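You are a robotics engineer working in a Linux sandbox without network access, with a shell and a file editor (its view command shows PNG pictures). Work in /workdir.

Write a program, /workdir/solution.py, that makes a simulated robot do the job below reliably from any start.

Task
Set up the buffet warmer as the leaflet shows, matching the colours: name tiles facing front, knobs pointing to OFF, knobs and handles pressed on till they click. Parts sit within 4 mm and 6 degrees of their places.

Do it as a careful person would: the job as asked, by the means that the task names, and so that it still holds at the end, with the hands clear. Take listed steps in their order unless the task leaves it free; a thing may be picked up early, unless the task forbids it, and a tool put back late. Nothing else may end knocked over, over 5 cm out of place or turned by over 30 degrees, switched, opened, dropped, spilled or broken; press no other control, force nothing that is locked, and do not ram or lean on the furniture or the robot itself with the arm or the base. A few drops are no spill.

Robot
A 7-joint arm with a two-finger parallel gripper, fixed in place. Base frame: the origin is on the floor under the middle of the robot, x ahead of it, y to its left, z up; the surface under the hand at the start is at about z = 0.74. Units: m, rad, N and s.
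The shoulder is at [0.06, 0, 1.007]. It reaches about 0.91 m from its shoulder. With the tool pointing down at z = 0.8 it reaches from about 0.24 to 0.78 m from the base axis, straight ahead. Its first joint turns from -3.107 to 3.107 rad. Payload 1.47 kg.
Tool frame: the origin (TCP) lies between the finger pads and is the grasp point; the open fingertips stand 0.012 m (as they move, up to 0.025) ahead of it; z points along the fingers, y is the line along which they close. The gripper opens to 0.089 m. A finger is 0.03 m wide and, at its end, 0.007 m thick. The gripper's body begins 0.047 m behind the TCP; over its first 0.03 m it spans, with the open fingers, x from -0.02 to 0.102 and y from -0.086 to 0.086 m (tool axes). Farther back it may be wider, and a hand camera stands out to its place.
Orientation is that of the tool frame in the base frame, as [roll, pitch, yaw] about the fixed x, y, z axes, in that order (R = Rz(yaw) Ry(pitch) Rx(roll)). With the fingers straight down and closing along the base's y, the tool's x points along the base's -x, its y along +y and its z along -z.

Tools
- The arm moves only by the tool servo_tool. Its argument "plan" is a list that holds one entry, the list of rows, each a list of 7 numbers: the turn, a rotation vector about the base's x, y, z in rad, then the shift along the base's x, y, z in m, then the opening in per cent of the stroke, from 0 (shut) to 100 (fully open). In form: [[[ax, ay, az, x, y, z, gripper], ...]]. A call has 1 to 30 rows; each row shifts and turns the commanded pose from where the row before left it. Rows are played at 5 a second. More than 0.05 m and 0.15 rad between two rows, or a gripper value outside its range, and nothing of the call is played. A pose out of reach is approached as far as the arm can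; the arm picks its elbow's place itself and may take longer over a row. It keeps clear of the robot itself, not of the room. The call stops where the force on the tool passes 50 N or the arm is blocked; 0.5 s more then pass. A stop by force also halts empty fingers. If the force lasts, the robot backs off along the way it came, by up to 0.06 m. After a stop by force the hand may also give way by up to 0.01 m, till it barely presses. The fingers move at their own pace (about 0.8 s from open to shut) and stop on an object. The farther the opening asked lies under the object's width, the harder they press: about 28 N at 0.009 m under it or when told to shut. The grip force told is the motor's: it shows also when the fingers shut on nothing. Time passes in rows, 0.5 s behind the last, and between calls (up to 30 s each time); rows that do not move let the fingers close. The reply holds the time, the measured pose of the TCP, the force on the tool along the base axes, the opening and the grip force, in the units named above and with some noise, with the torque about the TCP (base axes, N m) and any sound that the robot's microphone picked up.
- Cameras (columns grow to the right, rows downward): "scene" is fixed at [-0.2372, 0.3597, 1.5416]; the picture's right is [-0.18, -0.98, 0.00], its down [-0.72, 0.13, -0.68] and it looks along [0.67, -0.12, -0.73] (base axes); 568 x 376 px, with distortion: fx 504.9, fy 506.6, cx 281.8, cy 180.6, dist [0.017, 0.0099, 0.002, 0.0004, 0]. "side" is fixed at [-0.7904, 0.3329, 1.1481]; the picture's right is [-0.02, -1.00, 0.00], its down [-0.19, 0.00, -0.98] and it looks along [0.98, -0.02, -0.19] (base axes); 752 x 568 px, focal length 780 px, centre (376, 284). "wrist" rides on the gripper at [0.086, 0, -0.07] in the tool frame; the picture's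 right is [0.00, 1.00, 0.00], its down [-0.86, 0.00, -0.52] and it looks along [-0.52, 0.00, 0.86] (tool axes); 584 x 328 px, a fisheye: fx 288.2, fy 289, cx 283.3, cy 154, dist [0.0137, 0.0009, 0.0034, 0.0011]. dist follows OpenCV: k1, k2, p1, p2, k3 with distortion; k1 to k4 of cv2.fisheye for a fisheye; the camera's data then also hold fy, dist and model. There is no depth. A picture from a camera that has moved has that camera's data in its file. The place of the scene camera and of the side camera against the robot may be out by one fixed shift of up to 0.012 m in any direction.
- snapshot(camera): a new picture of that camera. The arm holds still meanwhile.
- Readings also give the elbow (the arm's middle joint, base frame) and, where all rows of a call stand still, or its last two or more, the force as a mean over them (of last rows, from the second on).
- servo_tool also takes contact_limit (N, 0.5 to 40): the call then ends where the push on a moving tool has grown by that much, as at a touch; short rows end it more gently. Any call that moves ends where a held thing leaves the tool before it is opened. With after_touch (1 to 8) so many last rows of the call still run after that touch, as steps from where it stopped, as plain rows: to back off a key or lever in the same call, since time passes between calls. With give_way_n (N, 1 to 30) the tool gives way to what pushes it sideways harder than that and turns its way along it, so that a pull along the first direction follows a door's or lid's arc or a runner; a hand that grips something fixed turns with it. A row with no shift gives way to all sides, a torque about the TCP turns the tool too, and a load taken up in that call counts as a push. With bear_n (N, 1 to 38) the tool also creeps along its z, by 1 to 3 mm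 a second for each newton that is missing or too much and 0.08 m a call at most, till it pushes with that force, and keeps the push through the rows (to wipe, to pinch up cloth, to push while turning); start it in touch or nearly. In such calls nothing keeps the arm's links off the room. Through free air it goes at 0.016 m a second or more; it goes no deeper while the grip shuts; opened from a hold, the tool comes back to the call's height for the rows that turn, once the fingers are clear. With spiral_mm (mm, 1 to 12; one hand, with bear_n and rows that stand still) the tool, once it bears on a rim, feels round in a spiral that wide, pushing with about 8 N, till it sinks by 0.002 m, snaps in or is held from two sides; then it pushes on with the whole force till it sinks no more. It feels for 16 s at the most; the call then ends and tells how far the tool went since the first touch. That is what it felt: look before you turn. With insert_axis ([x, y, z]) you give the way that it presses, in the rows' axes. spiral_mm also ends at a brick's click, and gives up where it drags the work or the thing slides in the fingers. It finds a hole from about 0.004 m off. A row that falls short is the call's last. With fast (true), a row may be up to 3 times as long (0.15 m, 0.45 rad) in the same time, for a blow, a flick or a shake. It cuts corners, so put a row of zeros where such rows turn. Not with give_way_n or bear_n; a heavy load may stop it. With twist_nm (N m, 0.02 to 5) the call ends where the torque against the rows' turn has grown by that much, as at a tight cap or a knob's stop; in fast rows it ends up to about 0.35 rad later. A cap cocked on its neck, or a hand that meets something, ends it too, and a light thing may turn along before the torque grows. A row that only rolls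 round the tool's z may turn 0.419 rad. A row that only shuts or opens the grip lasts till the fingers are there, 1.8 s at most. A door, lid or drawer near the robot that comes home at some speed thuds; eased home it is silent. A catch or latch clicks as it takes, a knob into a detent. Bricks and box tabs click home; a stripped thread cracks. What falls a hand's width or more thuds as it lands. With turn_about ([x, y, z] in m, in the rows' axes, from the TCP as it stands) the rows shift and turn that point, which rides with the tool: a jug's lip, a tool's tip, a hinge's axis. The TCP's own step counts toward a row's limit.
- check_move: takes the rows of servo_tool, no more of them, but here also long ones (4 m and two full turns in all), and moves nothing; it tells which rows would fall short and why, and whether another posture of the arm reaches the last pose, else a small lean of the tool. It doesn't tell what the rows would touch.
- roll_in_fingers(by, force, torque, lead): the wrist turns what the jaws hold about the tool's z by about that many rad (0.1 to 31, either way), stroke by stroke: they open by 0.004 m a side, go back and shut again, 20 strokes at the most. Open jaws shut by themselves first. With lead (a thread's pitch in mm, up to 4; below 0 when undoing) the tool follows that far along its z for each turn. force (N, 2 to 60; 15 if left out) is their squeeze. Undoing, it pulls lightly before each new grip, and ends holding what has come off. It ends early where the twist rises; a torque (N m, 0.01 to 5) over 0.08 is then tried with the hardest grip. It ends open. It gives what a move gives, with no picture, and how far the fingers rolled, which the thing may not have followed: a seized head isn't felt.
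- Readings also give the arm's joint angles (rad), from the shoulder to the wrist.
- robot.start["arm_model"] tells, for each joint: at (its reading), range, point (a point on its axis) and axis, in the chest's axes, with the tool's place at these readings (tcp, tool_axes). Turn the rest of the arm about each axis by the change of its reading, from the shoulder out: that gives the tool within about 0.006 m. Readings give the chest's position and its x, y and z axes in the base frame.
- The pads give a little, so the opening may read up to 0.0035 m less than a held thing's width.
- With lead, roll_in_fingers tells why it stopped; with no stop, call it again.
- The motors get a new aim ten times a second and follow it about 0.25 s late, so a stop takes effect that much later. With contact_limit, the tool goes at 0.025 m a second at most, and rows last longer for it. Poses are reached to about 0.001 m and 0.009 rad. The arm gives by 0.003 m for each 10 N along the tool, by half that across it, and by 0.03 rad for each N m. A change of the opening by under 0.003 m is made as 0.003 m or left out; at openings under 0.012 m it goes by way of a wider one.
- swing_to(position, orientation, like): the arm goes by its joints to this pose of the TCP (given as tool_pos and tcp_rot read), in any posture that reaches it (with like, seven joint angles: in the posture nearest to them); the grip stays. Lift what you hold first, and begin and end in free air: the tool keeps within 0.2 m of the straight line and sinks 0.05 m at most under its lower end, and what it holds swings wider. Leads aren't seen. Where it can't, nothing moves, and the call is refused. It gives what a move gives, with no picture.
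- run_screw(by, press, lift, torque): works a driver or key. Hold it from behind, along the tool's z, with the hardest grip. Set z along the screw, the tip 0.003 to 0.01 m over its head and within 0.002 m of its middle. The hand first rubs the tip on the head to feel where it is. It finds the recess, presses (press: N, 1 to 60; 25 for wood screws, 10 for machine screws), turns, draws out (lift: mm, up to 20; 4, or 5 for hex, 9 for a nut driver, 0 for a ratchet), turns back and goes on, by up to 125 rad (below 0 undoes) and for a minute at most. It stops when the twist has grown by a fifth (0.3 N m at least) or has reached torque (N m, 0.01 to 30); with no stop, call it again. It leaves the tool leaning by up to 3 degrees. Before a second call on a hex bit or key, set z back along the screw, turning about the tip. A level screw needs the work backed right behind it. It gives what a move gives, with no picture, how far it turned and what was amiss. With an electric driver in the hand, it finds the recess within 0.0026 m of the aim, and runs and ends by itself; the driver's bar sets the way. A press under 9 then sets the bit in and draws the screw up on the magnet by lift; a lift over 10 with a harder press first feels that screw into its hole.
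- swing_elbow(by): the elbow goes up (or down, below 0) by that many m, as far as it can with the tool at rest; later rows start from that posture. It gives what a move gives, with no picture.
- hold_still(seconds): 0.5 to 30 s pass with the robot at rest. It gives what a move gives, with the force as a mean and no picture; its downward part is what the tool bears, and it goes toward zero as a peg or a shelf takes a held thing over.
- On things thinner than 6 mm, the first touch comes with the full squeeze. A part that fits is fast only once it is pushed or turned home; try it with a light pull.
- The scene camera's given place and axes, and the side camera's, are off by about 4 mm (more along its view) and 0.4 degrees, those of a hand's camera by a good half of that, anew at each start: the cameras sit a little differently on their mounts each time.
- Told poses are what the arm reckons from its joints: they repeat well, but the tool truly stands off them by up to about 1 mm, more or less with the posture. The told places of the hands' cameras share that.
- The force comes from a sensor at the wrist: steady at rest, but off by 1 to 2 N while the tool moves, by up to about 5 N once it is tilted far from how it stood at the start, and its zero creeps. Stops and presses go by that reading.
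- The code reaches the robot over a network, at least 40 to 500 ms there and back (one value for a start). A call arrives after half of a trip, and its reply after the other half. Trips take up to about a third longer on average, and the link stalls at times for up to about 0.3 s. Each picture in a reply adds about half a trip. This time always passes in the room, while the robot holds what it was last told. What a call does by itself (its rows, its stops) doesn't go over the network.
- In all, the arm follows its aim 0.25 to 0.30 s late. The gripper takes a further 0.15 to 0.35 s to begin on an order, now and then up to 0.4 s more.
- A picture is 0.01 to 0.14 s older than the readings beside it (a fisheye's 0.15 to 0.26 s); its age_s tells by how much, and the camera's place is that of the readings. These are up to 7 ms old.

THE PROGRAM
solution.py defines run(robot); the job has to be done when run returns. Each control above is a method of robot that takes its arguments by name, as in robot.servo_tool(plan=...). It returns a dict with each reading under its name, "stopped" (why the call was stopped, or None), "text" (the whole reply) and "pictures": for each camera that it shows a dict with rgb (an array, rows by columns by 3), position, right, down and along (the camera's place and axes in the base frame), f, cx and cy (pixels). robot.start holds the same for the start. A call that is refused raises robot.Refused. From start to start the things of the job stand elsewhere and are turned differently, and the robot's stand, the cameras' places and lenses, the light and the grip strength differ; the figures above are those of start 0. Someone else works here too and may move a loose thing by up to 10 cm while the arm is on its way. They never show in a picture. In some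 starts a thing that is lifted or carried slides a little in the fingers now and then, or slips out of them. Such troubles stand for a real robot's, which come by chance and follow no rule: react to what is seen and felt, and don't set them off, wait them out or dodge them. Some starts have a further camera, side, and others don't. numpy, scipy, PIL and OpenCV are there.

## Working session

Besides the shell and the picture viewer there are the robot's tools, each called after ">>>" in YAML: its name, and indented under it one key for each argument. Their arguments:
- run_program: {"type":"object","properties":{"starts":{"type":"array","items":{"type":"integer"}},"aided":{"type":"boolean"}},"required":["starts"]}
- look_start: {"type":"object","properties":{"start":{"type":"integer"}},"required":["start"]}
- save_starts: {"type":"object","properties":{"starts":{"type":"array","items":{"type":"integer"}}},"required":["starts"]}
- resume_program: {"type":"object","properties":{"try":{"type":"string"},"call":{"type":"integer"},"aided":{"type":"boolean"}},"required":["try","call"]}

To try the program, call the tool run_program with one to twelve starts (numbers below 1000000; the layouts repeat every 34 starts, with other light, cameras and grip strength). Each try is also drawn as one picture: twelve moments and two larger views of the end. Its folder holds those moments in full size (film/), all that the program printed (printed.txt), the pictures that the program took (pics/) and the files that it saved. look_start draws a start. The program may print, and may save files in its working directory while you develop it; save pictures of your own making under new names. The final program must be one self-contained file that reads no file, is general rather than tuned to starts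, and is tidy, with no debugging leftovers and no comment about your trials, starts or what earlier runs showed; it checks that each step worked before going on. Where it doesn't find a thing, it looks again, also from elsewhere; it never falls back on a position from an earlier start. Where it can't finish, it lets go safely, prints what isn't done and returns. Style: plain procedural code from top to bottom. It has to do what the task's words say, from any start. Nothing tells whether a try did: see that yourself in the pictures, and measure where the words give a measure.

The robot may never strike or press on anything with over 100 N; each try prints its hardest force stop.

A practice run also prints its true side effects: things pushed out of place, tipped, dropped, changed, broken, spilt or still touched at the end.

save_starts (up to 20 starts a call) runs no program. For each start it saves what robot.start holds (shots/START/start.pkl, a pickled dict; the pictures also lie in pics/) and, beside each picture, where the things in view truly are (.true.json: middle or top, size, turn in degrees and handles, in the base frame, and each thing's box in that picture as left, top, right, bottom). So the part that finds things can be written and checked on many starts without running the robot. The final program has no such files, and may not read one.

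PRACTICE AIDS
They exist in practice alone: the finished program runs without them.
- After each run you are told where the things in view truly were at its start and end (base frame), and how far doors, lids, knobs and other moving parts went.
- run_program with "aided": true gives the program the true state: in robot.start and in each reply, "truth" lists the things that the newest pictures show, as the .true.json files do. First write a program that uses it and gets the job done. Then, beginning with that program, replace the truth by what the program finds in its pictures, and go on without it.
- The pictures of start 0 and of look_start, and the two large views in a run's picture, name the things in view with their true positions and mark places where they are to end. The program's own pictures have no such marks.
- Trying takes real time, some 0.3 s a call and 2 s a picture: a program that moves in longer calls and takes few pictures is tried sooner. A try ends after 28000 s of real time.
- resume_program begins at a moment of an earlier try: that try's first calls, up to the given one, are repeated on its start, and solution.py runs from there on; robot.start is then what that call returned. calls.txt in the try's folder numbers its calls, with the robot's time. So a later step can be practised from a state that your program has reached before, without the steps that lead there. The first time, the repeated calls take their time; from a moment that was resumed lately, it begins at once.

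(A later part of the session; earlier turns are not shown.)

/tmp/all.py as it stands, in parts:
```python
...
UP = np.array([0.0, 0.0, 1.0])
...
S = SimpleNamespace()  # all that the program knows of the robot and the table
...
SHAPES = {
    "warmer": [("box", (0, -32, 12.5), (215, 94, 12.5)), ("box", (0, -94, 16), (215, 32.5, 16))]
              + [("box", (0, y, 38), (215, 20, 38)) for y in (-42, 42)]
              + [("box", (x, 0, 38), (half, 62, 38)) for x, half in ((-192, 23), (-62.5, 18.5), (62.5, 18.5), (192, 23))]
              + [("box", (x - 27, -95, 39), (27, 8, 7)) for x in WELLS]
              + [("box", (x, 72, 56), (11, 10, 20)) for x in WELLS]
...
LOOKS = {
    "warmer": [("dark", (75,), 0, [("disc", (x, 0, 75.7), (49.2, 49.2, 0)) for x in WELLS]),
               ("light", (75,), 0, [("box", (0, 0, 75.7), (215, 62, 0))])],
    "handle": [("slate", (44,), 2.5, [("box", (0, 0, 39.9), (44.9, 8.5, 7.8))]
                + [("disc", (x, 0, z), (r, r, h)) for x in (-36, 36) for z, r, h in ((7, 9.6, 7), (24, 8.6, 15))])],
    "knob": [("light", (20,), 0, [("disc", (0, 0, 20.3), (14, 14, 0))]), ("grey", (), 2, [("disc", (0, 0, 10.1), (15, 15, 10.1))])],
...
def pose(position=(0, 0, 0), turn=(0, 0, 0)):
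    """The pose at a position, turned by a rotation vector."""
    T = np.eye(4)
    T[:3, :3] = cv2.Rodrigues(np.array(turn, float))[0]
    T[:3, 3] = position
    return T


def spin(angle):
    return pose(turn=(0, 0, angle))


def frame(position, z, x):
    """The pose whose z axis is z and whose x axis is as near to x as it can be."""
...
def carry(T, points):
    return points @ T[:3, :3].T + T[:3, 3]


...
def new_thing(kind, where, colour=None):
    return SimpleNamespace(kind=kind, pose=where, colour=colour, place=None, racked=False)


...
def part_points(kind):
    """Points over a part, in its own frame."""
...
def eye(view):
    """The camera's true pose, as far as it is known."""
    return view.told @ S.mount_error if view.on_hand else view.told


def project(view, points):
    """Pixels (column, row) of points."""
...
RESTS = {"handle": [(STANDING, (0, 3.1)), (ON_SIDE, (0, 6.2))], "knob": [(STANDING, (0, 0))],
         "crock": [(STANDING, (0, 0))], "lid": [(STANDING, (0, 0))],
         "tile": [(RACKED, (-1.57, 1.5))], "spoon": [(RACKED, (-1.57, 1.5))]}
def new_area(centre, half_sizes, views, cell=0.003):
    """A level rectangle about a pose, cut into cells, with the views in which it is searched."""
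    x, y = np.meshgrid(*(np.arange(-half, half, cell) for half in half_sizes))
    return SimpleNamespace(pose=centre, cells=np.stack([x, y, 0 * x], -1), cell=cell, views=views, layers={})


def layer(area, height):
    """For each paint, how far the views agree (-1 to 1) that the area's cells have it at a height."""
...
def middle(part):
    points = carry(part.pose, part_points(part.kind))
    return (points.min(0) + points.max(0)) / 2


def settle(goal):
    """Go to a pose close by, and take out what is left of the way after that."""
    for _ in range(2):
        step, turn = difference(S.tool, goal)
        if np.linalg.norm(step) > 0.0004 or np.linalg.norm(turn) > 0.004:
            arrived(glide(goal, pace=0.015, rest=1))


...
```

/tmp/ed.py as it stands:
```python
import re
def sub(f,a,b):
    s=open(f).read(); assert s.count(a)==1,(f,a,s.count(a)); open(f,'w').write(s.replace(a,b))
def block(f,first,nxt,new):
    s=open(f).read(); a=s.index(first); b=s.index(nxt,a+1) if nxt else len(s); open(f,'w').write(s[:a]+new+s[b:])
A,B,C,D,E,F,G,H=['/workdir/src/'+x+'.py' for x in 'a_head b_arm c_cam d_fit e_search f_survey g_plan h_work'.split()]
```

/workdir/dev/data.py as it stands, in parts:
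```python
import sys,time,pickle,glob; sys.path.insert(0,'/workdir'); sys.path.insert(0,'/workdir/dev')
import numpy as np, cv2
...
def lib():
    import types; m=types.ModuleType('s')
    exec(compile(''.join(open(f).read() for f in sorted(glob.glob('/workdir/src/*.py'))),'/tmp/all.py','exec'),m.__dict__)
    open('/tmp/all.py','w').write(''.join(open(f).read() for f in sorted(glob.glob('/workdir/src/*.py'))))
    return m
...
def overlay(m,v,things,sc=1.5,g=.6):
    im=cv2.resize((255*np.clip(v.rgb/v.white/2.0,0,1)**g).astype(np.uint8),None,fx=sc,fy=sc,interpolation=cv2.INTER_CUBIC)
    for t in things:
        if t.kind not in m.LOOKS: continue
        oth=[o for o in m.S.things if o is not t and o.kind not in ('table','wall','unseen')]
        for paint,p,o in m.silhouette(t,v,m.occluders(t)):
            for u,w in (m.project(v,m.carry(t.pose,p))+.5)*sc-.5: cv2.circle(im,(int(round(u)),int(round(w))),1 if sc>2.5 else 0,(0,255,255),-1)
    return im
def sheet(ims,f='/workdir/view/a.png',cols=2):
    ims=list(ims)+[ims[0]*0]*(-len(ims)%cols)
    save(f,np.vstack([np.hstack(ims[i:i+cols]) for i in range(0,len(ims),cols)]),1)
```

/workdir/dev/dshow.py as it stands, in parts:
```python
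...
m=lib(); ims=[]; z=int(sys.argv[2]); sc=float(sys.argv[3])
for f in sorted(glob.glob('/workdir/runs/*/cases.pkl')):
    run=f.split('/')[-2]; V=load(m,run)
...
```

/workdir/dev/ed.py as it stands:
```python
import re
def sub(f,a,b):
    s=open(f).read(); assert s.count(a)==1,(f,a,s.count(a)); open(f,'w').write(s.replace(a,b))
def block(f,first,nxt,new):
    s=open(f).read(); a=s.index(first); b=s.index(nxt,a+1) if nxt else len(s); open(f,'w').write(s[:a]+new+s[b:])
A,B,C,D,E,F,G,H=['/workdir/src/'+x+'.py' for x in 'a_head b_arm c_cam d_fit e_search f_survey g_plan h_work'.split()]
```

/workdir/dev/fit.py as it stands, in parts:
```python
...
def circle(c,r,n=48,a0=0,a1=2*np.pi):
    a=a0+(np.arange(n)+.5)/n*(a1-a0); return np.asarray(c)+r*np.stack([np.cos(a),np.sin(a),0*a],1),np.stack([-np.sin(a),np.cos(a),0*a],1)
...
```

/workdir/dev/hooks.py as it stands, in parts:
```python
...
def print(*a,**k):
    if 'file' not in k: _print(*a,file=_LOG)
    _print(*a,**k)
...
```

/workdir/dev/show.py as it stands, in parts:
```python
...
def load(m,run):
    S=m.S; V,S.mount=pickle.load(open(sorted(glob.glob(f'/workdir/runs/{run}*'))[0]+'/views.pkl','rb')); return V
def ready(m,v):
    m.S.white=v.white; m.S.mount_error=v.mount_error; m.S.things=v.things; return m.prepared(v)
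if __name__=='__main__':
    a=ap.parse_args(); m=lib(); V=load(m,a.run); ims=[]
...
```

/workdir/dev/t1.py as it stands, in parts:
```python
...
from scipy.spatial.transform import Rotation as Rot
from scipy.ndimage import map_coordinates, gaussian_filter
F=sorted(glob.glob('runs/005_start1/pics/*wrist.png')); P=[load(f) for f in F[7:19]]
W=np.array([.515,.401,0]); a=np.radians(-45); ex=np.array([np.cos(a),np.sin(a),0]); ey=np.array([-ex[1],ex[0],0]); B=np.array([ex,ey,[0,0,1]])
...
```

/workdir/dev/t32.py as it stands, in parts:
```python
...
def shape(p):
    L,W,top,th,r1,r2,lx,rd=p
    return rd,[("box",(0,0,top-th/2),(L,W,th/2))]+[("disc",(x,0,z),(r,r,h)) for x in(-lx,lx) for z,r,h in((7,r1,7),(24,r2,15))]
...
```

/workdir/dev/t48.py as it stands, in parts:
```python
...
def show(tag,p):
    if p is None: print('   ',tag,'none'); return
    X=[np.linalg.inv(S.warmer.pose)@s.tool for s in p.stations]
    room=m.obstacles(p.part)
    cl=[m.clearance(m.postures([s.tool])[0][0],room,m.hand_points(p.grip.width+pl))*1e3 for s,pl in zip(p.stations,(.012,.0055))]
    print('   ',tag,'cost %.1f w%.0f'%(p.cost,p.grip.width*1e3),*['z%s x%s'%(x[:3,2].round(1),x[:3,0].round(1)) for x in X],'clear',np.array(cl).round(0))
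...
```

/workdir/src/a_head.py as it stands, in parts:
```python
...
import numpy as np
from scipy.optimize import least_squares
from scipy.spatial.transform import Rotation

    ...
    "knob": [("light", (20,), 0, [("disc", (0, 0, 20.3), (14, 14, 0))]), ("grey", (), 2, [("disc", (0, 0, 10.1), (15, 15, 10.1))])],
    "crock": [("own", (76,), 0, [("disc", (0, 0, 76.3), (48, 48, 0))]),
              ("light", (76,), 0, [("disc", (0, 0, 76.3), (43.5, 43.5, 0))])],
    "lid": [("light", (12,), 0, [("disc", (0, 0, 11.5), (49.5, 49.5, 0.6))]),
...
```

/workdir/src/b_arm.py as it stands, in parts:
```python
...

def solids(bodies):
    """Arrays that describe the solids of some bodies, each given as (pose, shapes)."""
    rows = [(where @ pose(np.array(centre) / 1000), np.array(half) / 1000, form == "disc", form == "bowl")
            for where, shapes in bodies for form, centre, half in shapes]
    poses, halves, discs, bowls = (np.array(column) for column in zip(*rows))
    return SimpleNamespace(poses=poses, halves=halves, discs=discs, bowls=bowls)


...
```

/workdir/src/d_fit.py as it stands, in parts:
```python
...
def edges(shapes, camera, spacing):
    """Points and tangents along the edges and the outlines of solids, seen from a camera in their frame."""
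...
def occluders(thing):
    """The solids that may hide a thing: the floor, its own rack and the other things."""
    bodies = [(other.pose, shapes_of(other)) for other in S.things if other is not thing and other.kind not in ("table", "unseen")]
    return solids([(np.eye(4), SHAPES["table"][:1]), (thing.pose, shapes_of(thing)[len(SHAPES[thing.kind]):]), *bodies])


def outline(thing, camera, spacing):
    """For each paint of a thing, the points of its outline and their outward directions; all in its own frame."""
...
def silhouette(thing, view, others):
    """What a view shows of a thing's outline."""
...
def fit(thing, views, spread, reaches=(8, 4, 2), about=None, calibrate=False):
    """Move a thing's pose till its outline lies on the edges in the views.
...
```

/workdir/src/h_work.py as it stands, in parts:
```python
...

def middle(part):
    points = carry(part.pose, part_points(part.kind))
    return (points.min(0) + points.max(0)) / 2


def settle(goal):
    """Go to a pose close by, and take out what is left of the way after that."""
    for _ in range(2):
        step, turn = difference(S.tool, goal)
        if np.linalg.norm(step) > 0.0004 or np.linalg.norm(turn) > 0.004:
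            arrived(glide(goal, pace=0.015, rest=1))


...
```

```bash
cd /workdir; python - <<'E'
import sys; sys.path.insert(0,'/workdir/dev')
from ed import *
sub(A,'''    "crock": [("own", (76,), 0, [("disc", (0, 0, 76.3), (48, 48, 0))]),
''','''    "crock": [("own", (76,), 0, [("disc", (0, 0, z), (r, r, h)) for z, r, h in ((70.3, 48, 6), (48, 46.5, 17), (16, 44.5, 16))]),
''')
s=open(E).read()
s+='''

def without_known(view, lost):
    """A copy of a view in which the known parts have lost their paint."""
    view = SimpleNamespace(**{**vars(view), "paint": {paint: values.copy() for paint, values in view.paint.items()}})
    for thing in S.things:
        if thing is not lost and thing.kind in LOOKS and thing.kind not in ("warmer", "table"):
            for paint, _, _, shapes in LOOKS[thing.kind]:
                corners = project(view, carry(thing.pose, edges(shapes, UP, 0.01)[0]))
                outer = cv2.convexHull(corners.astype(np.int32))
                values = view.paint[thing.colour if paint == "own" else paint]
                cv2.polylines(cv2.fillConvexPoly(values, outer, 0), [outer], True, 0, 3)
    return view


def tumbled(part, centre, half_sizes, views):
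    """Likely poses of a part that lies anyhow in an area, best first.

    With one side up after the other, its outline from above is laid on edges of its paint at random, and then shaken.
    """
    area = new_area(centre, half_sizes, [without_known(view, part) for view in views], 0.004)
    heights, random = np.arange(0, 0.17, area.cell), np.random.default_rng()
    volumes = {paint: np.array([layer(area, height)[paint] for height in heights]) for paint in paints_of(part)}
    rows, columns = np.gradient(volumes[paints_of(part)[0]], axis=(1, 2))
    outward_at = -(columns + 1j * rows)  # places and directions in the level plane are complex numbers, counted in cells
    odds = np.cumsum(abs(outward_at).ravel().astype(float) ** 5)
    found = []
    for count in range(90):
        up = spin(2.4 * count)[:3, :3] @ pose(turn=(0, np.arccos(1 - (count + 0.5) / 45), 0))[:3, 2]
        tilt = np.linalg.inv(frame((0, 0, 0), up, np.array([1.0, 0.1, 0.1])))
        lines = [(paint, carry(tilt, points) / area.cell, carry(tilt, outward) @ (1, 1j, 0))
                 for paint, points, outward in outline(part, up, 0.008)]
        cell = np.unravel_index(np.searchsorted(odds, random.uniform(0, odds[-1], 2500)), outward_at.shape)
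        _, points, outward = lines[0]
        k = random.integers(len(points), size=2500)
        turn = np.exp(1j * np.angle(outward_at[cell] / outward[k]))
        place, level = cell[2] + 1j * cell[1] - turn * (points[k] @ (1, 1j, 0)), cell[0] - points[k, 2]
        for shake in (1.2, 0.6, 0):
            score = 0
            for paint, points, outward in lines:
                for side, step in ((1, -0.6), (-1, 1)):
                    spots = place[:, None] + turn[:, None] * (points @ (1, 1j, 0) + step * outward)
                    score += side * map_coordinates(volumes[paint], [level[:, None] + points[:, 2], spots.imag, spots.real], order=0, cval=-1).mean(1)
            best = np.repeat(np.argsort(-score)[:15], 20)
            noise = shake * random.normal(size=(4, len(best))) * (np.arange(len(best)) % 20 > 0)
            place, level, turn = place[best] + noise[0] + 1j * noise[1], level[best] + noise[2], turn[best] * np.exp(0.1j * noise[3])
        where = area.cells[0, 0] + area.cell * np.array([place[0].real, place[0].imag, level[0]])
        found.append((score.max(), centre @ pose(where, np.angle(turn[0]) * UP) @ tilt))
    return sorted(found, key=lambda entry: -entry[0])


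def paints_of(thing):
    return [thing.colour if paint == "own" else paint for paint, *_ in LOOKS[thing.kind]]
'''
open(E,'w').write(s)
sub(A,"from scipy.optimize import least_squares\n","from scipy.ndimage import map_coordinates\n")
E
cat > dev/t71.py <<'E'
from show import *
m=lib(); S=m.S
def cases(kinds):
    for f in sorted(glob.glob('/workdir/runs/*/cases.pkl')):
        run=f.split('/')[-2]; V=load(m,run)
        for kind,col,a,b,lost,T in pickle.load(open(f,'rb')):
            if kind in kinds:
                views=[ready(m,v) for v in V[a:b]]; S.held=None
                for t in S.things:
                    if t.kind=='table': S.table_top=t
                    if t.kind=='warmer': S.warmer=t
                yield run[-2:]+':%d'%a,kind,col,views,lost,T
def tmid(p): return m.carry(p.pose,np.array([0,0,dict(knob=10,crock=38,lid=23.5,tile=22,spoon=64,handle=24)[p.kind]/1e3]))
def err(p,T):
    if not T: return 'mid',m.carry(np.linalg.inv(S.warmer.pose),tmid(p))*1e3,int(np.degrees(np.arccos(p.pose[2,2])))
    t=min(T,key=lambda t:np.linalg.norm(t['centre']-tmid(p)))
    return '%.0fmm'%(np.linalg.norm(t['centre']-tmid(p))*1e3),int(np.degrees(np.arccos(np.clip(p.pose[2,2],-1,1)))),t['tilt']
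if __name__=='__main__':
  ims=[]
  for name,kind,col,views,lost,T in cases(sys.argv[1].split(',')):
    p=m.new_thing(kind,np.eye(4),col); t0=time.time()
    F=m.tumbled(p,m.frame(np.r_[lost[:2],.74],m.UP,S.table_top.pose[:3,0]),(.22,.22),views); t1=time.time(); out=[]
    p.pose=F[0][1]; first=(round(F[0][0],2),err(p,T))
    for n,(s,P) in enumerate(F[:20]):
        p.pose=P; sup=m.fit(p,views,(.006,.006,.006,.2,.2,.2),(4,3,2),m.pose(m.middle(p))); out.append((sup,s,n,p.pose))
    out.sort(key=lambda e:-e[0]-e[1]/2/len(m.LOOKS[kind])); p.pose=out[0][3]
    print(name,kind,'%.1fs %.1fs'%(t1-t0,time.time()-t1),first,'fit %.2f score %.2f n%d'%out[0][:3],err(p,T),flush=True)
    v=views[0]; im=overlay(m,v,[p],1.6); z=110; o=(np.clip(m.project(v,m.middle(p))-z/2,0,[584-z,328-z])*1.6).astype(int); im=im[o[1]:o[1]+175,o[0]:o[0]+175].copy(); cv2.putText(im,name,(3,14),0,.45,(255,255,0),1); ims.append(im)
  sheet(ims,cols=6,f='/workdir/view/%s.png'%sys.argv[2])
E
cd dev; export OMP_NUM_THREADS=1; (python t71.py knob,tile a > /tmp/o1 2>&1 &  python t71.py spoon,handle,lid,crock b > /tmp/o2 2>&1; wait); cat /tmp/o1 /tmp/o2
```

```text
/tmp/all.py:589: RuntimeWarning: divide by zero encountered in scalar divide
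  opening = np.arccos(min(x[0] / np.hypot(*to_camera[:2]), 1))
68:20 knob 7.3s 2.0s (np.float32(2.36), ('2mm', 8, 180)) fit 0.69 score 2.36 n0 ('2mm', 2, 180)
68:25 knob 7.7s 2.8s (np.float32(2.15), ('190mm', 110, 180)) fit 0.67 score 1.86 n16 ('2mm', 41, 43)
68:30 knob 9.4s 3.1s (np.float32(2.53), ('1mm', 14, 0)) fit 0.77 score 2.53 n0 ('1mm', 1, 0)
68:43 tile 6.5s 2.5s (np.float32(1.44), ('5mm', 112, 68)) fit 0.78 score 1.44 n0 ('3mm', 100, 68)
68:48 tile 7.4s 1.9s (np.float32(1.72), ('4mm', 79, 90)) fit 0.86 score 1.72 n0 ('1mm', 86, 90)
68:53 tile 5.8s 1.7s (np.float32(1.37), ('1mm', 81, 14)) fit 0.84 score 1.37 n0 ('1mm', 86, 14)
69:21 knob 9.2s 3.0s (np.float32(2.37), ('257mm', 93, 0)) fit 0.32 score 2.22 n4 ('272mm', 93, 0)
69:26 knob 10.1s 3.6s (np.float32(2.35), ('288mm', 171, 0)) fit 0.22 score 2.30 n1 ('287mm', 133, 0)
69:40 tile 7.4s 2.1s (np.float32(1.27), ('5mm', 8, 149)) fit 0.73 score 1.27 n0 ('1mm', 13, 149)
69:45 tile 5.3s 1.9s (np.float32(1.69), ('4mm', 68, 70)) fit 0.85 score 1.67 n4 ('1mm', 86, 70)
69:50 tile 5.8s 2.2s (np.float32(1.29), ('5mm', 22, 0)) fit 0.45 score 1.20 n1 ('6mm', 159, 0)
72:20 knob 8.6s 2.5s (np.float32(2.17), ('280mm', 67, 0)) fit 0.43 score 1.83 n18 ('282mm', 133, 0)
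72:25 knob 6.0s 2.9s (np.float32(2.21), ('213mm', 85, 87)) fit 0.35 score 2.13 n5 ('121mm', 161, 0)
72:30 knob 7.0s 2.9s (np.float32(2.88), ('5mm', 146, 87)) fit 0.87 score 2.61 n18 ('1mm', 87, 87)
72:43 tile 4.3s 1.7s (np.float32(1.14), ('8mm', 103, 0)) fit 0.61 score 1.06 n1 ('4mm', 1, 0)
72:48 tile 4.3s 2.0s (np.float32(1.67), ('3mm', 95, 90)) fit 0.89 score 1.67 n0 ('1mm', 94, 90)
72:53 tile 5.3s 1.9s (np.float32(1.11), ('3mm', 14, 90)) fit 0.71 score 0.94 n11 ('1mm', 90, 90)
76:23 knob 6.8s 3.0s (np.float32(2.66), ('1mm', 8, 0)) fit 0.73 score 2.66 n0 ('1mm', 0, 0)
76:28 knob 7.3s 3.0s (np.float32(2.62), ('6mm', 25, 180)) fit 0.65 score 2.62 n0 ('1mm', 5, 180)
76:33 knob 7.5s 3.1s (np.float32(3.01), ('18mm', 171, 180)) fit 0.71 score 3.00 n1 ('4mm', 0, 180)
76:46 tile 6.6s 2.2s (np.float32(1.14), ('4mm', 90, 72)) fit 0.59 score 1.11 n4 ('5mm', 79, 72)
76:51 tile 4.1s 1.5s (np.float32(1.71), ('6mm', 100, 90)) fit 0.89 score 1.71 n0 ('2mm', 100, 90)
76:56 tile 5.0s 2.1s (np.float32(1.76), ('1mm', 79, 108)) fit 0.82 score 1.69 n3 ('1mm', 109, 108)
/tmp/all.py:589: RuntimeWarning: divide by zero encountered in scalar divide
  opening = np.arccos(min(x[0] / np.hypot(*to_camera[:2]), 1))
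68:15 handle 11.3s 3.1s (np.float32(1.11), ('mid', array([ 168.75, -175.7 ,   29.36]), 8)) fit 0.54 score 1.11 n0 ('mid', array([ 167.79, -175.11,   22.87]), 8)
68:38 lid 13.5s 4.5s (np.float32(1.83), ('4mm', 8, 0)) fit 0.98 score 1.75 n2 ('24mm', 178, 0)
68:58 spoon 9.4s 2.7s (np.float32(0.91), ('23mm', 151, 40)) fit 0.62 score 0.79 n4 ('22mm', 8, 40)
68:63 spoon 8.8s 2.6s (np.float32(1.56), ('4mm', 89, 90)) fit 0.72 score 1.56 n0 ('2mm', 90, 90)
68:68 spoon 8.2s 3.1s (np.float32(1.62), ('2mm', 79, 89)) fit 0.93 score 1.62 n0 ('1mm', 88, 89)
69:13 handle 13.8s 3.7s (np.float32(1.32), ('mid', array([  67.78, -204.75,   60.93]), 121)) fit 0.55 score 1.18 n6 ('mid', array([  64.17, -208.04,   31.84]), 26)
69:55 spoon 8.9s 2.4s (np.float32(1.38), ('14mm', 79, 89)) fit 0.86 score 1.35 n1 ('9mm', 85, 89)
69:60 spoon 8.0s 2.5s (np.float32(1.5), ('2mm', 61, 66)) fit 0.81 score 1.50 n0 ('1mm', 65, 66)
69:65 spoon 8.7s 2.8s (np.float32(1.38), ('106mm', 154, 90)) fit 0.58 score 1.38 n0 ('105mm', 151, 90)
72:15 handle 8.9s 3.0s (np.float32(1.14), ('mid', array([ 195.15, -169.22,   33.46]), 8)) fit 0.64 score 1.08 n3 ('mid', array([ 195.68, -167.14,   26.87]), 10)
72:58 spoon 6.9s 2.7s (np.float32(1.26), ('8mm', 75, 89)) fit 0.71 score 1.16 n3 ('5mm', 89, 89)
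72:63 spoon 6.2s 2.4s (np.float32(1.61), ('0mm', 89, 89)) fit 0.78 score 1.61 n0 ('1mm', 89, 89)
72:68 spoon 5.9s 2.6s (np.float32(1.44), ('5mm', 84, 89)) fit 0.84 score 1.39 n1 ('2mm', 86, 89)
76:13 handle 9.7s 3.2s (np.float32(1.06), ('mid', array([  5.91, -91.8 ,  69.24]), 103)) fit 0.32 score 1.03 n1 ('mid', array([  6.2 , -75.99,  31.2 ]), 152)
76:18 handle 11.3s 3.0s (np.float32(0.79), ('mid', array([203.21, -97.78,  62.95]), 103)) fit 0.36 score 0.71 n7 ('mid', array([  8.13,  63.92, 109.33]), 75)
76:61 spoon 6.9s 3.0s (np.float32(1.48), ('3mm', 95, 89)) fit 0.85 score 1.48 n0 ('1mm', 89, 89)
76:66 spoon 7.4s 3.0s (np.float32(1.42), ('1mm', 33, 31)) fit 0.88 score 1.42 n0 ('1mm', 31, 31)
76:71 spoon 5.9s 2.3s (np.float32(1.59), ('8mm', 124, 114)) fit 0.87 score 1.59 n0 ('4mm', 116, 114)
77:19 crock 11.9s 3.8s (np.float32(1.51), ('72mm', 171, 0)) fit 0.51 score 1.50 n1 ('1mm', 1, 0)
77:24 crock 11.1s 3.6s (np.float32(1.51), ('1mm', 52, 48)) fit 0.39 score 1.50 n1 ('1mm', 48, 48)
77:29 crock 15.8s 5.0s (np.float32(2.05), ('5mm', 8, 0)) fit 0.63 score 2.05 n0 ('0mm', 1, 0)
77:34 lid 13.6s 4.5s (np.float32(1.64), ('3mm', 35, 31)) fit 0.93 score 1.55 n5 ('23mm', 149, 31)
77:39 lid 11.3s 2.7s (np.float32(1.73), ('2mm', 8, 0)) fit 0.94 score 1.69 n1 ('23mm', 179, 0)
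77:44 lid 10.8s 3.3s (np.float32(1.96), ('4mm', 8, 0)) fit 0.88 score 1.91 n1 ('24mm', 150, 29)
78:19 crock 15.1s 4.9s (np.float32(1.46), ('4mm', 43, 39)) fit 0.42 score 1.46 n0 ('1mm', 40, 39)
78:24 crock 17.2s 3.8s (np.float32(1.18), ('12mm', 79, 84)) fit 0.20 score 1.07 n3 ('8mm', 75, 84)
78:29 crock 20.7s 4.8s (np.float32(1.57), ('6mm', 8, 0)) fit 0.68 score 1.57 n0 ('2mm', 2, 0)
78:34 lid 14.7s 4.4s (np.float32(1.75), ('5mm', 8, 0)) fit 0.94 score 1.60 n3 ('23mm', 179, 0)
78:39 lid 15.3s 2.3s (np.float32(1.81), ('10mm', 31, 29)) fit 0.72 score 1.80 n1 ('1mm', 29, 29)
78:44 lid 12.4s 3.9s (np.float32(1.85), ('4mm', 8, 0)) fit 0.97 score 1.77 n1 ('23mm', 178, 0)
82:19 crock 16.4s 3.9s (np.float32(1.59), ('4mm', 8, 0)) fit 0.60 score 1.59 n0 ('1mm', 0, 0)
82:24 crock 17.2s 4.9s (np.float32(2.09), ('5mm', 8, 0)) fit 0.86 score 2.09 n0 ('1mm', 0, 0)
82:29 crock 18.5s 5.7s (np.float32(2.16), ('3mm', 8, 0)) fit 0.69 score 2.16 n0 ('1mm', 1, 0)
82:34 lid 15.7s 4.3s (np.float32(1.84), ('6mm', 8, 0)) fit 0.98 score 1.74 n3 ('23mm', 179, 0)
82:39 lid 16.0s 4.8s (np.float32(1.8), ('3mm', 8, 0)) fit 0.98 score 1.77 n1 ('23mm', 179, 0)
82:44 lid 15.7s 3.0s (np.float32(1.26), ('17mm', 130, 0)) fit 0.88 score 1.15 n8 ('1mm', 13, 13)
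```

```bash
cd /workdir/dev; cat > t72.py <<'E'
from t71 import *
ims=[]
for name,kind,col,views,lost,T in cases(['knob','spoon','handle']):
    if name not in sys.argv[1:]: continue
    print(name,[(np.round((np.array(t['centre'])-lost)*1e3),t['tilt']) for t in T])
    for v in views[:2]:
        im=overlay(m,v,[],.85)
        for t in T: cv2.circle(im,tuple((m.project(v,np.array(t['centre']))*.85).astype(int).tolist()),20,(255,0,255),1)
        cv2.putText(im,name,(3,14),0,.45,(255,255,0),1); ims.append(im)
sheet(ims,cols=2)
E
python t72.py 69:21 72:20 69:65 76:13 76:18
```

```text
69:21 [(array([-113.,   57., -118.]), 0), (array([  9.,  -8., -86.]), 0)]
69:65 [(array([ -97.,   19., -169.]), 90)]
72:20 [(array([-41., -11., -33.]), 0)]
76:13 []
76:18 []
```

View /workdir/view/a.png

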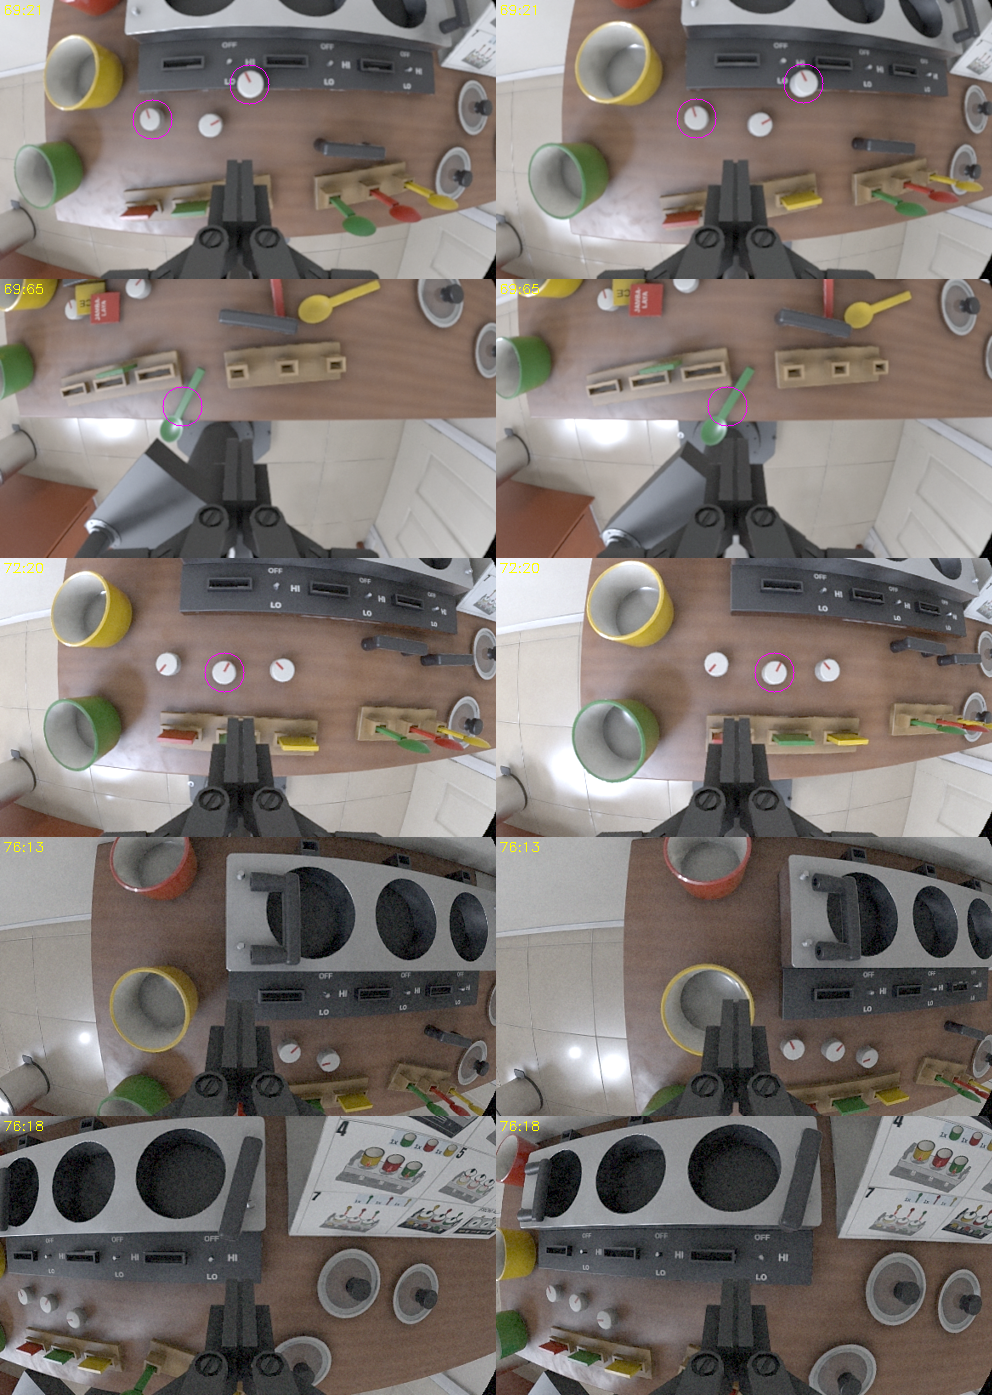

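```bash
cd /workdir; python - <<'E'
import sys; sys.path.insert(0,'/workdir/dev')
from ed import *
block(E,"def without_known(",None,'''def paints_of(thing):
    return [thing.colour if paint == "own" else paint for paint, *_ in LOOKS[thing.kind]]


def covered(view, thing, shapes):
    """Where in a picture some solids of a thing show."""
    points = carry(thing.pose, edges(shapes, np.ones(3), 0.01)[0])
    hull = cv2.convexHull(project(view, points).astype(np.int32))
    return cv2.dilate(cv2.fillConvexPoly(np.zeros_like(view.lit), hull, 1), np.ones((3, 3))) > 0


def without_known(view, lost):
    """A copy of a view in which the known parts have lost their paint, and the room around the table half of it."""
    on_table = covered(view, S.table_top, [("box", (0, 0, 0), (610, 225, 0))]) | covered(view, S.warmer, SHAPES["warmer"][2:4])
    paint = {name: values * np.where(on_table, 1, 0.5).astype(np.float32) for name, values in view.paint.items()}
    paint["light"][covered(view, S.warmer, LOOKS["warmer"][1][3])] *= 0.5
    for thing in S.things:
        if thing is not lost and thing.kind in (*RESTS, "leaflet"):
            for name, (*_, shapes) in zip(paints_of(thing), LOOKS[thing.kind]):
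                paint[name][covered(view, thing, shapes)] = 0
    return SimpleNamespace(**{**vars(view), "paint": paint})


def tumbled(part, centre, half_sizes, views):
    """Likely poses of a part that lies anyhow in an area, best first.

    With one side up after the other, its outline from above is laid on edges of its paint at random, and then shaken.
    """
    area = new_area(centre, half_sizes, [without_known(view, part) for view in views], 0.004)
    heights, random = np.arange(0, 0.17, area.cell), np.random.default_rng()
    volumes = {paint: np.array([layer(area, height)[paint] for height in heights]) for paint in paints_of(part)}
    rows, columns = np.gradient(volumes[paints_of(part)[0]], axis=(1, 2))
    outward_at = -(columns + 1j * rows)  # places and directions in the level plane are complex numbers, counted in cells
    odds = np.cumsum(abs(outward_at).ravel().astype(float) ** 5)
    found = []
    for count in range(90):
        up = spin(2.4 * count)[:3, :3] @ pose(turn=(0, np.arccos(1 - (count + 0.5) / 45), 0))[:3, 2]
        tilt = np.linalg.inv(frame((0, 0, 0), up, np.array([1.0, 0.1, 0.1])))
        lines = [(paint, carry(tilt, points) / area.cell, carry(tilt, outward) @ (1, 1j, 0))
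                 for paint, points, outward in outline(part, up, 0.009)]
        cell = np.unravel_index(np.searchsorted(odds, random.uniform(0, odds[-1], 1200)), outward_at.shape)
        _, points, outward = lines[0]
        k = random.integers(len(points), size=len(cell[0]))
        turn = np.exp(1j * np.angle(outward_at[cell] / outward[k]))
        place, level = cell[2] + 1j * cell[1] - turn * (points[k] @ (1, 1j, 0)), cell[0] - points[k, 2]
        for shake in (1.2, 0.6, 0):
            score = 0
            for paint, points, outward in lines:
                for side, step in ((1, -0.6), (-1, 1)):
                    spots = place[:, None] + turn[:, None] * (points @ (1, 1j, 0) + step * outward)
                    spots = [level[:, None] + points[:, 2], spots.imag, spots.real]
                    score += side * map_coordinates(volumes[paint], spots, order=0, mode="nearest").mean(1)
            best = np.repeat(np.argsort(-score)[:15], 20)
            noise = shake * random.normal(size=(4, len(best))) * (np.arange(len(best)) % 20 > 0)
            place, level, turn = place[best] + noise[0] + 1j * noise[1], level[best] + noise[2], turn[best] * np.exp(0.1j * noise[3])
        where = area.cells[0, 0] + area.cell * np.array([place[0].real, place[0].imag, level[0]])
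        found.append((score.max(), centre @ pose(where, np.angle(turn[0]) * UP) @ tilt))
    return [where for _, where in sorted(found, key=lambda entry: -entry[0])]


def fit_freely(part, views, starts):
    """Fit a part in all six directions from each of some poses on. Returns (merit, support, pose), best first.

    The merit grows with the length of outline that is borne out, so a pose that hides the part gains nothing.
    """
    found = []
    for part.pose in starts:
        support = fit(part, views, (0.006, 0.006, 0.006, 0.2, 0.2, 0.2), (5, 3, 2), pose(middle(part)))
        length = sum(len(points) for view in views for _, points, _ in silhouette(part, view, occluders(part)))
        found.append(((support - 0.2) * length, support, part.pose))
    return sorted(found, key=lambda entry: -entry[0])
''')
block(H,"def middle(","def settle(","")
sub(B,"def solids(bodies):",'''def middle(part):
    points = carry(part.pose, part_points(part.kind))
    return (points.min(0) + points.max(0)) / 2


def solids(bodies):''')
E
cd dev; python - <<'E'
s=open('t71.py').read()
a=s.index("    p.pose=F[0][1]"); b=s.index("    v=views[0]")
s=s[:a]+'''    p.pose=F[0]; first=err(p,T); F=F[:20]
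    out=m.fit_freely(p,views,F); p.pose=out[0][2]
    print(name,kind,'%.1fs %.1fs'%(t1-t0,time.time()-t1),first,'merit %.0f sup %.2f'%out[0][:2],err(p,T),flush=True)
'''+s[b:]
open('t71.py','w').write(s)
E
export OMP_NUM_THREADS=1; (python t71.py knob,tile,handle a > /tmp/o1 2>&1 &  python t71.py spoon,lid,crock b > /tmp/o2 2>&1; wait); cat /tmp/o1 /tmp/o2 | sed 's/array//g'
```

```text
68:15 handle 8.7s 4.8s ('mid', ([ 163.92, -175.04,   33.44]), 25) merit 82 sup 0.51 ('mid', ([ 163.36, -173.28,   28.82]), 167)
68:20 knob 6.3s 3.8s ('2mm', 8, 180) merit 63 sup 0.69 ('1mm', 6, 180)
68:25 knob 5.7s 4.6s ('95mm', 88, 180) merit 63 sup 0.67 ('2mm', 41, 43)
68:30 knob 6.0s 4.7s ('2mm', 14, 0) merit 76 sup 0.76 ('1mm', 3, 0)
68:43 tile 4.0s 2.7s ('5mm', 107, 68) merit 95 sup 0.84 ('1mm', 91, 68)
68:48 tile 4.2s 2.9s ('2mm', 68, 90) merit 93 sup 0.83 ('1mm', 91, 90)
68:53 tile 4.2s 2.8s ('5mm', 14, 14) merit 61 sup 0.84 ('1mm', 165, 14)
69:13 handle 7.2s 3.6s ('mid', ([  62.44, -207.04,   29.51]), 45) merit 91 sup 0.51 ('mid', ([  65.84, -208.71,   26.8 ]), 150)
69:21 knob 5.6s 2.8s ('118mm', 88, 0) merit 13 sup 0.43 ('103mm', 85, 0)
69:26 knob 3.8s 2.1s ('19mm', 160, 0) merit 57 sup 0.63 ('1mm', 1, 0)
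69:40 tile 2.1s 1.6s ('13mm', 171, 149) merit 96 sup 0.71 ('5mm', 162, 149)
69:45 tile 2.9s 2.4s ('1mm', 118, 70) merit 103 sup 0.84 ('1mm', 93, 70)
69:50 tile 2.5s 2.3s ('14mm', 157, 0) merit 55 sup 0.50 ('8mm', 152, 0)
72:15 handle 5.8s 3.8s ('mid', ([ 195.98, -169.42,   33.73]), 8) merit 100 sup 0.66 ('mid', ([ 195.77, -166.68,   24.63]), 9)
72:20 knob 5.4s 2.3s ('1mm', 59, 0) merit 51 sup 0.61 ('1mm', 2, 0)
72:25 knob 4.9s 2.0s ('69mm', 124, 87) merit 26 sup 0.44 ('96mm', 88, 0)
72:30 knob 5.1s 3.9s ('12mm', 160, 87) merit 79 sup 0.83 ('1mm', 92, 87)
72:43 tile 4.4s 2.8s ('11mm', 52, 0) merit 53 sup 0.60 ('1mm', 88, 0)
72:48 tile 3.8s 3.2s ('2mm', 84, 90) merit 101 sup 0.87 ('1mm', 76, 90)
72:53 tile 4.3s 2.1s ('7mm', 14, 90) merit 65 sup 0.68 ('1mm', 179, 90)
76:13 handle 7.1s 3.5s ('mid', ([-117.14, -101.32,   93.93]), 35) merit 27 sup 0.34 ('mid', ([-138.54, -106.2 ,   70.88]), 21)
76:18 handle 7.9s 3.8s ('mid', ([32.34, 64.75, 82.43]), 134) merit 33 sup 0.41 ('mid', ([207.54,  18.86,  63.31]), 8)
76:23 knob 5.2s 4.1s ('3mm', 8, 0) merit 71 sup 0.74 ('1mm', 2, 0)
76:28 knob 4.8s 3.5s ('8mm', 25, 180) merit 62 sup 0.66 ('2mm', 5, 180)
76:33 knob 5.3s 3.7s ('5mm', 14, 180) merit 71 sup 0.70 ('3mm', 7, 180)
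76:46 tile 3.5s 2.5s ('14mm', 124, 72) merit 51 sup 0.60 ('1mm', 99, 72)
76:51 tile 3.8s 2.7s ('8mm', 90, 90) merit 105 sup 0.89 ('1mm', 91, 90)
76:56 tile 3.4s 2.3s ('1mm', 118, 108) merit 90 sup 0.77 ('1mm', 97, 108)
68:38 lid 9.3s 4.8s ('3mm', 8, 0) merit 295 sup 0.98 ('24mm', 178, 0)
68:58 spoon 5.8s 3.4s ('80mm', 171, 40) merit 38 sup 0.47 ('25mm', 147, 40)
68:63 spoon 6.1s 3.7s ('13mm', 90, 90) merit 145 sup 0.75 ('2mm', 88, 90)
68:68 spoon 6.2s 3.9s ('5mm', 84, 89) merit 239 sup 0.93 ('4mm', 86, 89)
69:55 spoon 5.0s 2.4s ('3mm', 79, 89) merit 108 sup 0.73 ('10mm', 84, 89)
69:60 spoon 5.9s 3.2s ('5mm', 61, 66) merit 136 sup 0.80 ('4mm', 63, 66)
69:65 spoon 4.9s 2.7s ('100mm', 8, 90) merit 68 sup 0.58 ('3mm', 91, 90)
72:58 spoon 5.3s 3.1s ('4mm', 90, 89) merit 100 sup 0.64 ('1mm', 87, 89)
72:63 spoon 4.2s 2.8s ('3mm', 89, 89) merit 167 sup 0.75 ('1mm', 95, 89)
72:68 spoon 3.2s 1.9s ('24mm', 49, 89) merit 165 sup 0.84 ('4mm', 86, 89)
76:61 spoon 3.4s 1.9s ('7mm', 79, 89) merit 175 sup 0.84 ('2mm', 87, 89)
76:66 spoon 3.1s 2.8s ('3mm', 33, 31) merit 176 sup 0.94 ('1mm', 30, 31)
76:71 spoon 3.3s 2.9s ('4mm', 111, 114) merit 191 sup 0.76 ('9mm', 120, 114)
77:19 crock 9.7s 5.7s ('10mm', 14, 0) merit 121 sup 0.51 ('1mm', 1, 0)
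77:24 crock 8.8s 6.0s ('6mm', 43, 48) merit 113 sup 0.39 ('1mm', 48, 48)
77:29 crock 9.5s 6.3s ('6mm', 8, 0) merit 168 sup 0.62 ('0mm', 2, 0)
77:34 lid 8.3s 4.9s ('3mm', 33, 31) merit 246 sup 0.81 ('1mm', 30, 31)
77:39 lid 7.8s 5.0s ('3mm', 8, 0) merit 294 sup 0.94 ('23mm', 177, 0)
77:44 lid 8.4s 5.0s ('5mm', 8, 0) merit 257 sup 0.76 ('1mm', 0, 0)
78:19 crock 9.1s 6.1s ('1mm', 43, 39) merit 114 sup 0.42 ('1mm', 40, 39)
78:24 crock 9.1s 7.2s ('4mm', 84, 84) merit 52 sup 0.31 ('3mm', 79, 84)
78:29 crock 9.1s 5.2s ('6mm', 8, 0) merit 147 sup 0.66 ('4mm', 4, 0)
78:34 lid 7.6s 4.7s ('6mm', 14, 0) merit 283 sup 0.86 ('1mm', 0, 0)
78:39 lid 7.6s 4.4s ('8mm', 28, 29) merit 111 sup 0.73 ('1mm', 29, 29)
78:44 lid 8.0s 4.9s ('5mm', 8, 0) merit 305 sup 0.96 ('23mm', 178, 0)
82:19 crock 9.5s 5.8s ('75mm', 171, 0) merit 153 sup 0.61 ('1mm', 0, 0)
82:24 crock 9.9s 5.8s ('73mm', 171, 0) merit 254 sup 0.85 ('1mm', 0, 0)
82:29 crock 7.6s 5.8s ('4mm', 8, 0) merit 188 sup 0.70 ('1mm', 1, 0)
82:34 lid 6.1s 4.7s ('7mm', 14, 0) merit 301 sup 0.98 ('23mm', 178, 0)
82:39 lid 5.5s 4.1s ('4mm', 8, 0) merit 316 sup 0.98 ('23mm', 178, 0)
82:44 lid 7.4s 4.0s ('17mm', 50, 13) merit 103 sup 0.94 ('23mm', 166, 13)
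```

```bash
cd /workdir/dev; cat > t73.py <<'E'
from t71 import *
ims=[]
for name,kind,col,views,lost,T in cases(['knob','spoon','handle']):
    if name not in sys.argv[1:]: continue
    p=m.new_thing(kind,np.eye(4),col)
    F=m.tumbled(p,m.frame(np.r_[lost[:2],.74],m.UP,S.table_top.pose[:3,0]),(.22,.22),views)
    v=views[0]; im=overlay(m,v,[],.85)
    for P in F[:20]:
        p.pose=P; cv2.circle(im,tuple((m.project(v,m.middle(p))*.85).astype(int).tolist()),5,(0,255,255),1)
    print(name,[int((m.middle(p)[2]-.74)*1e3) for p.pose in F[:20]])
    for t in T: cv2.circle(im,tuple((m.project(v,np.array(t['centre']))*.85).astype(int).tolist()),20,(255,0,255),1)
    cv2.putText(im,name,(3,14),0,.45,(255,255,0),1); ims.append(im)
    w=m.without_known(v,p); ps=m.paints_of(p); ims.append(cv2.resize((255*np.dstack([w.paint[ps[0]],w.paint[ps[0]],w.paint[ps[-1]]])*v.open[...,None]).astype(np.uint8),im.shape[1::-1]))
sheet(ims,cols=2)
E
python t73.py 69:21 72:25 68:58 76:13
```

```text
68:58 [142, 121, 230, 88, 154, 100, 119, 141, 99, 71, 68, 150, 115, 65, 100, 90, 81, 116, 127, 118]
69:21 [9, 8, 3, 11, 7, 16, 6, 6, 11, 3, 0, 3, 42, 0, 2, 2, 14, 8, 2, 0]
72:25 [-21, 2, -8, -8, -7, -17, 1, 2, -6, 13, -9, 43, 14, 50, -14, -5, 19, 65, -7, 6]
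76:13 [91, 65, 106, 16, 66, -21, 62, 67, 49, -7, 91, 19, -15, 174, 41, 4, -11, 83, 45, 78]
```

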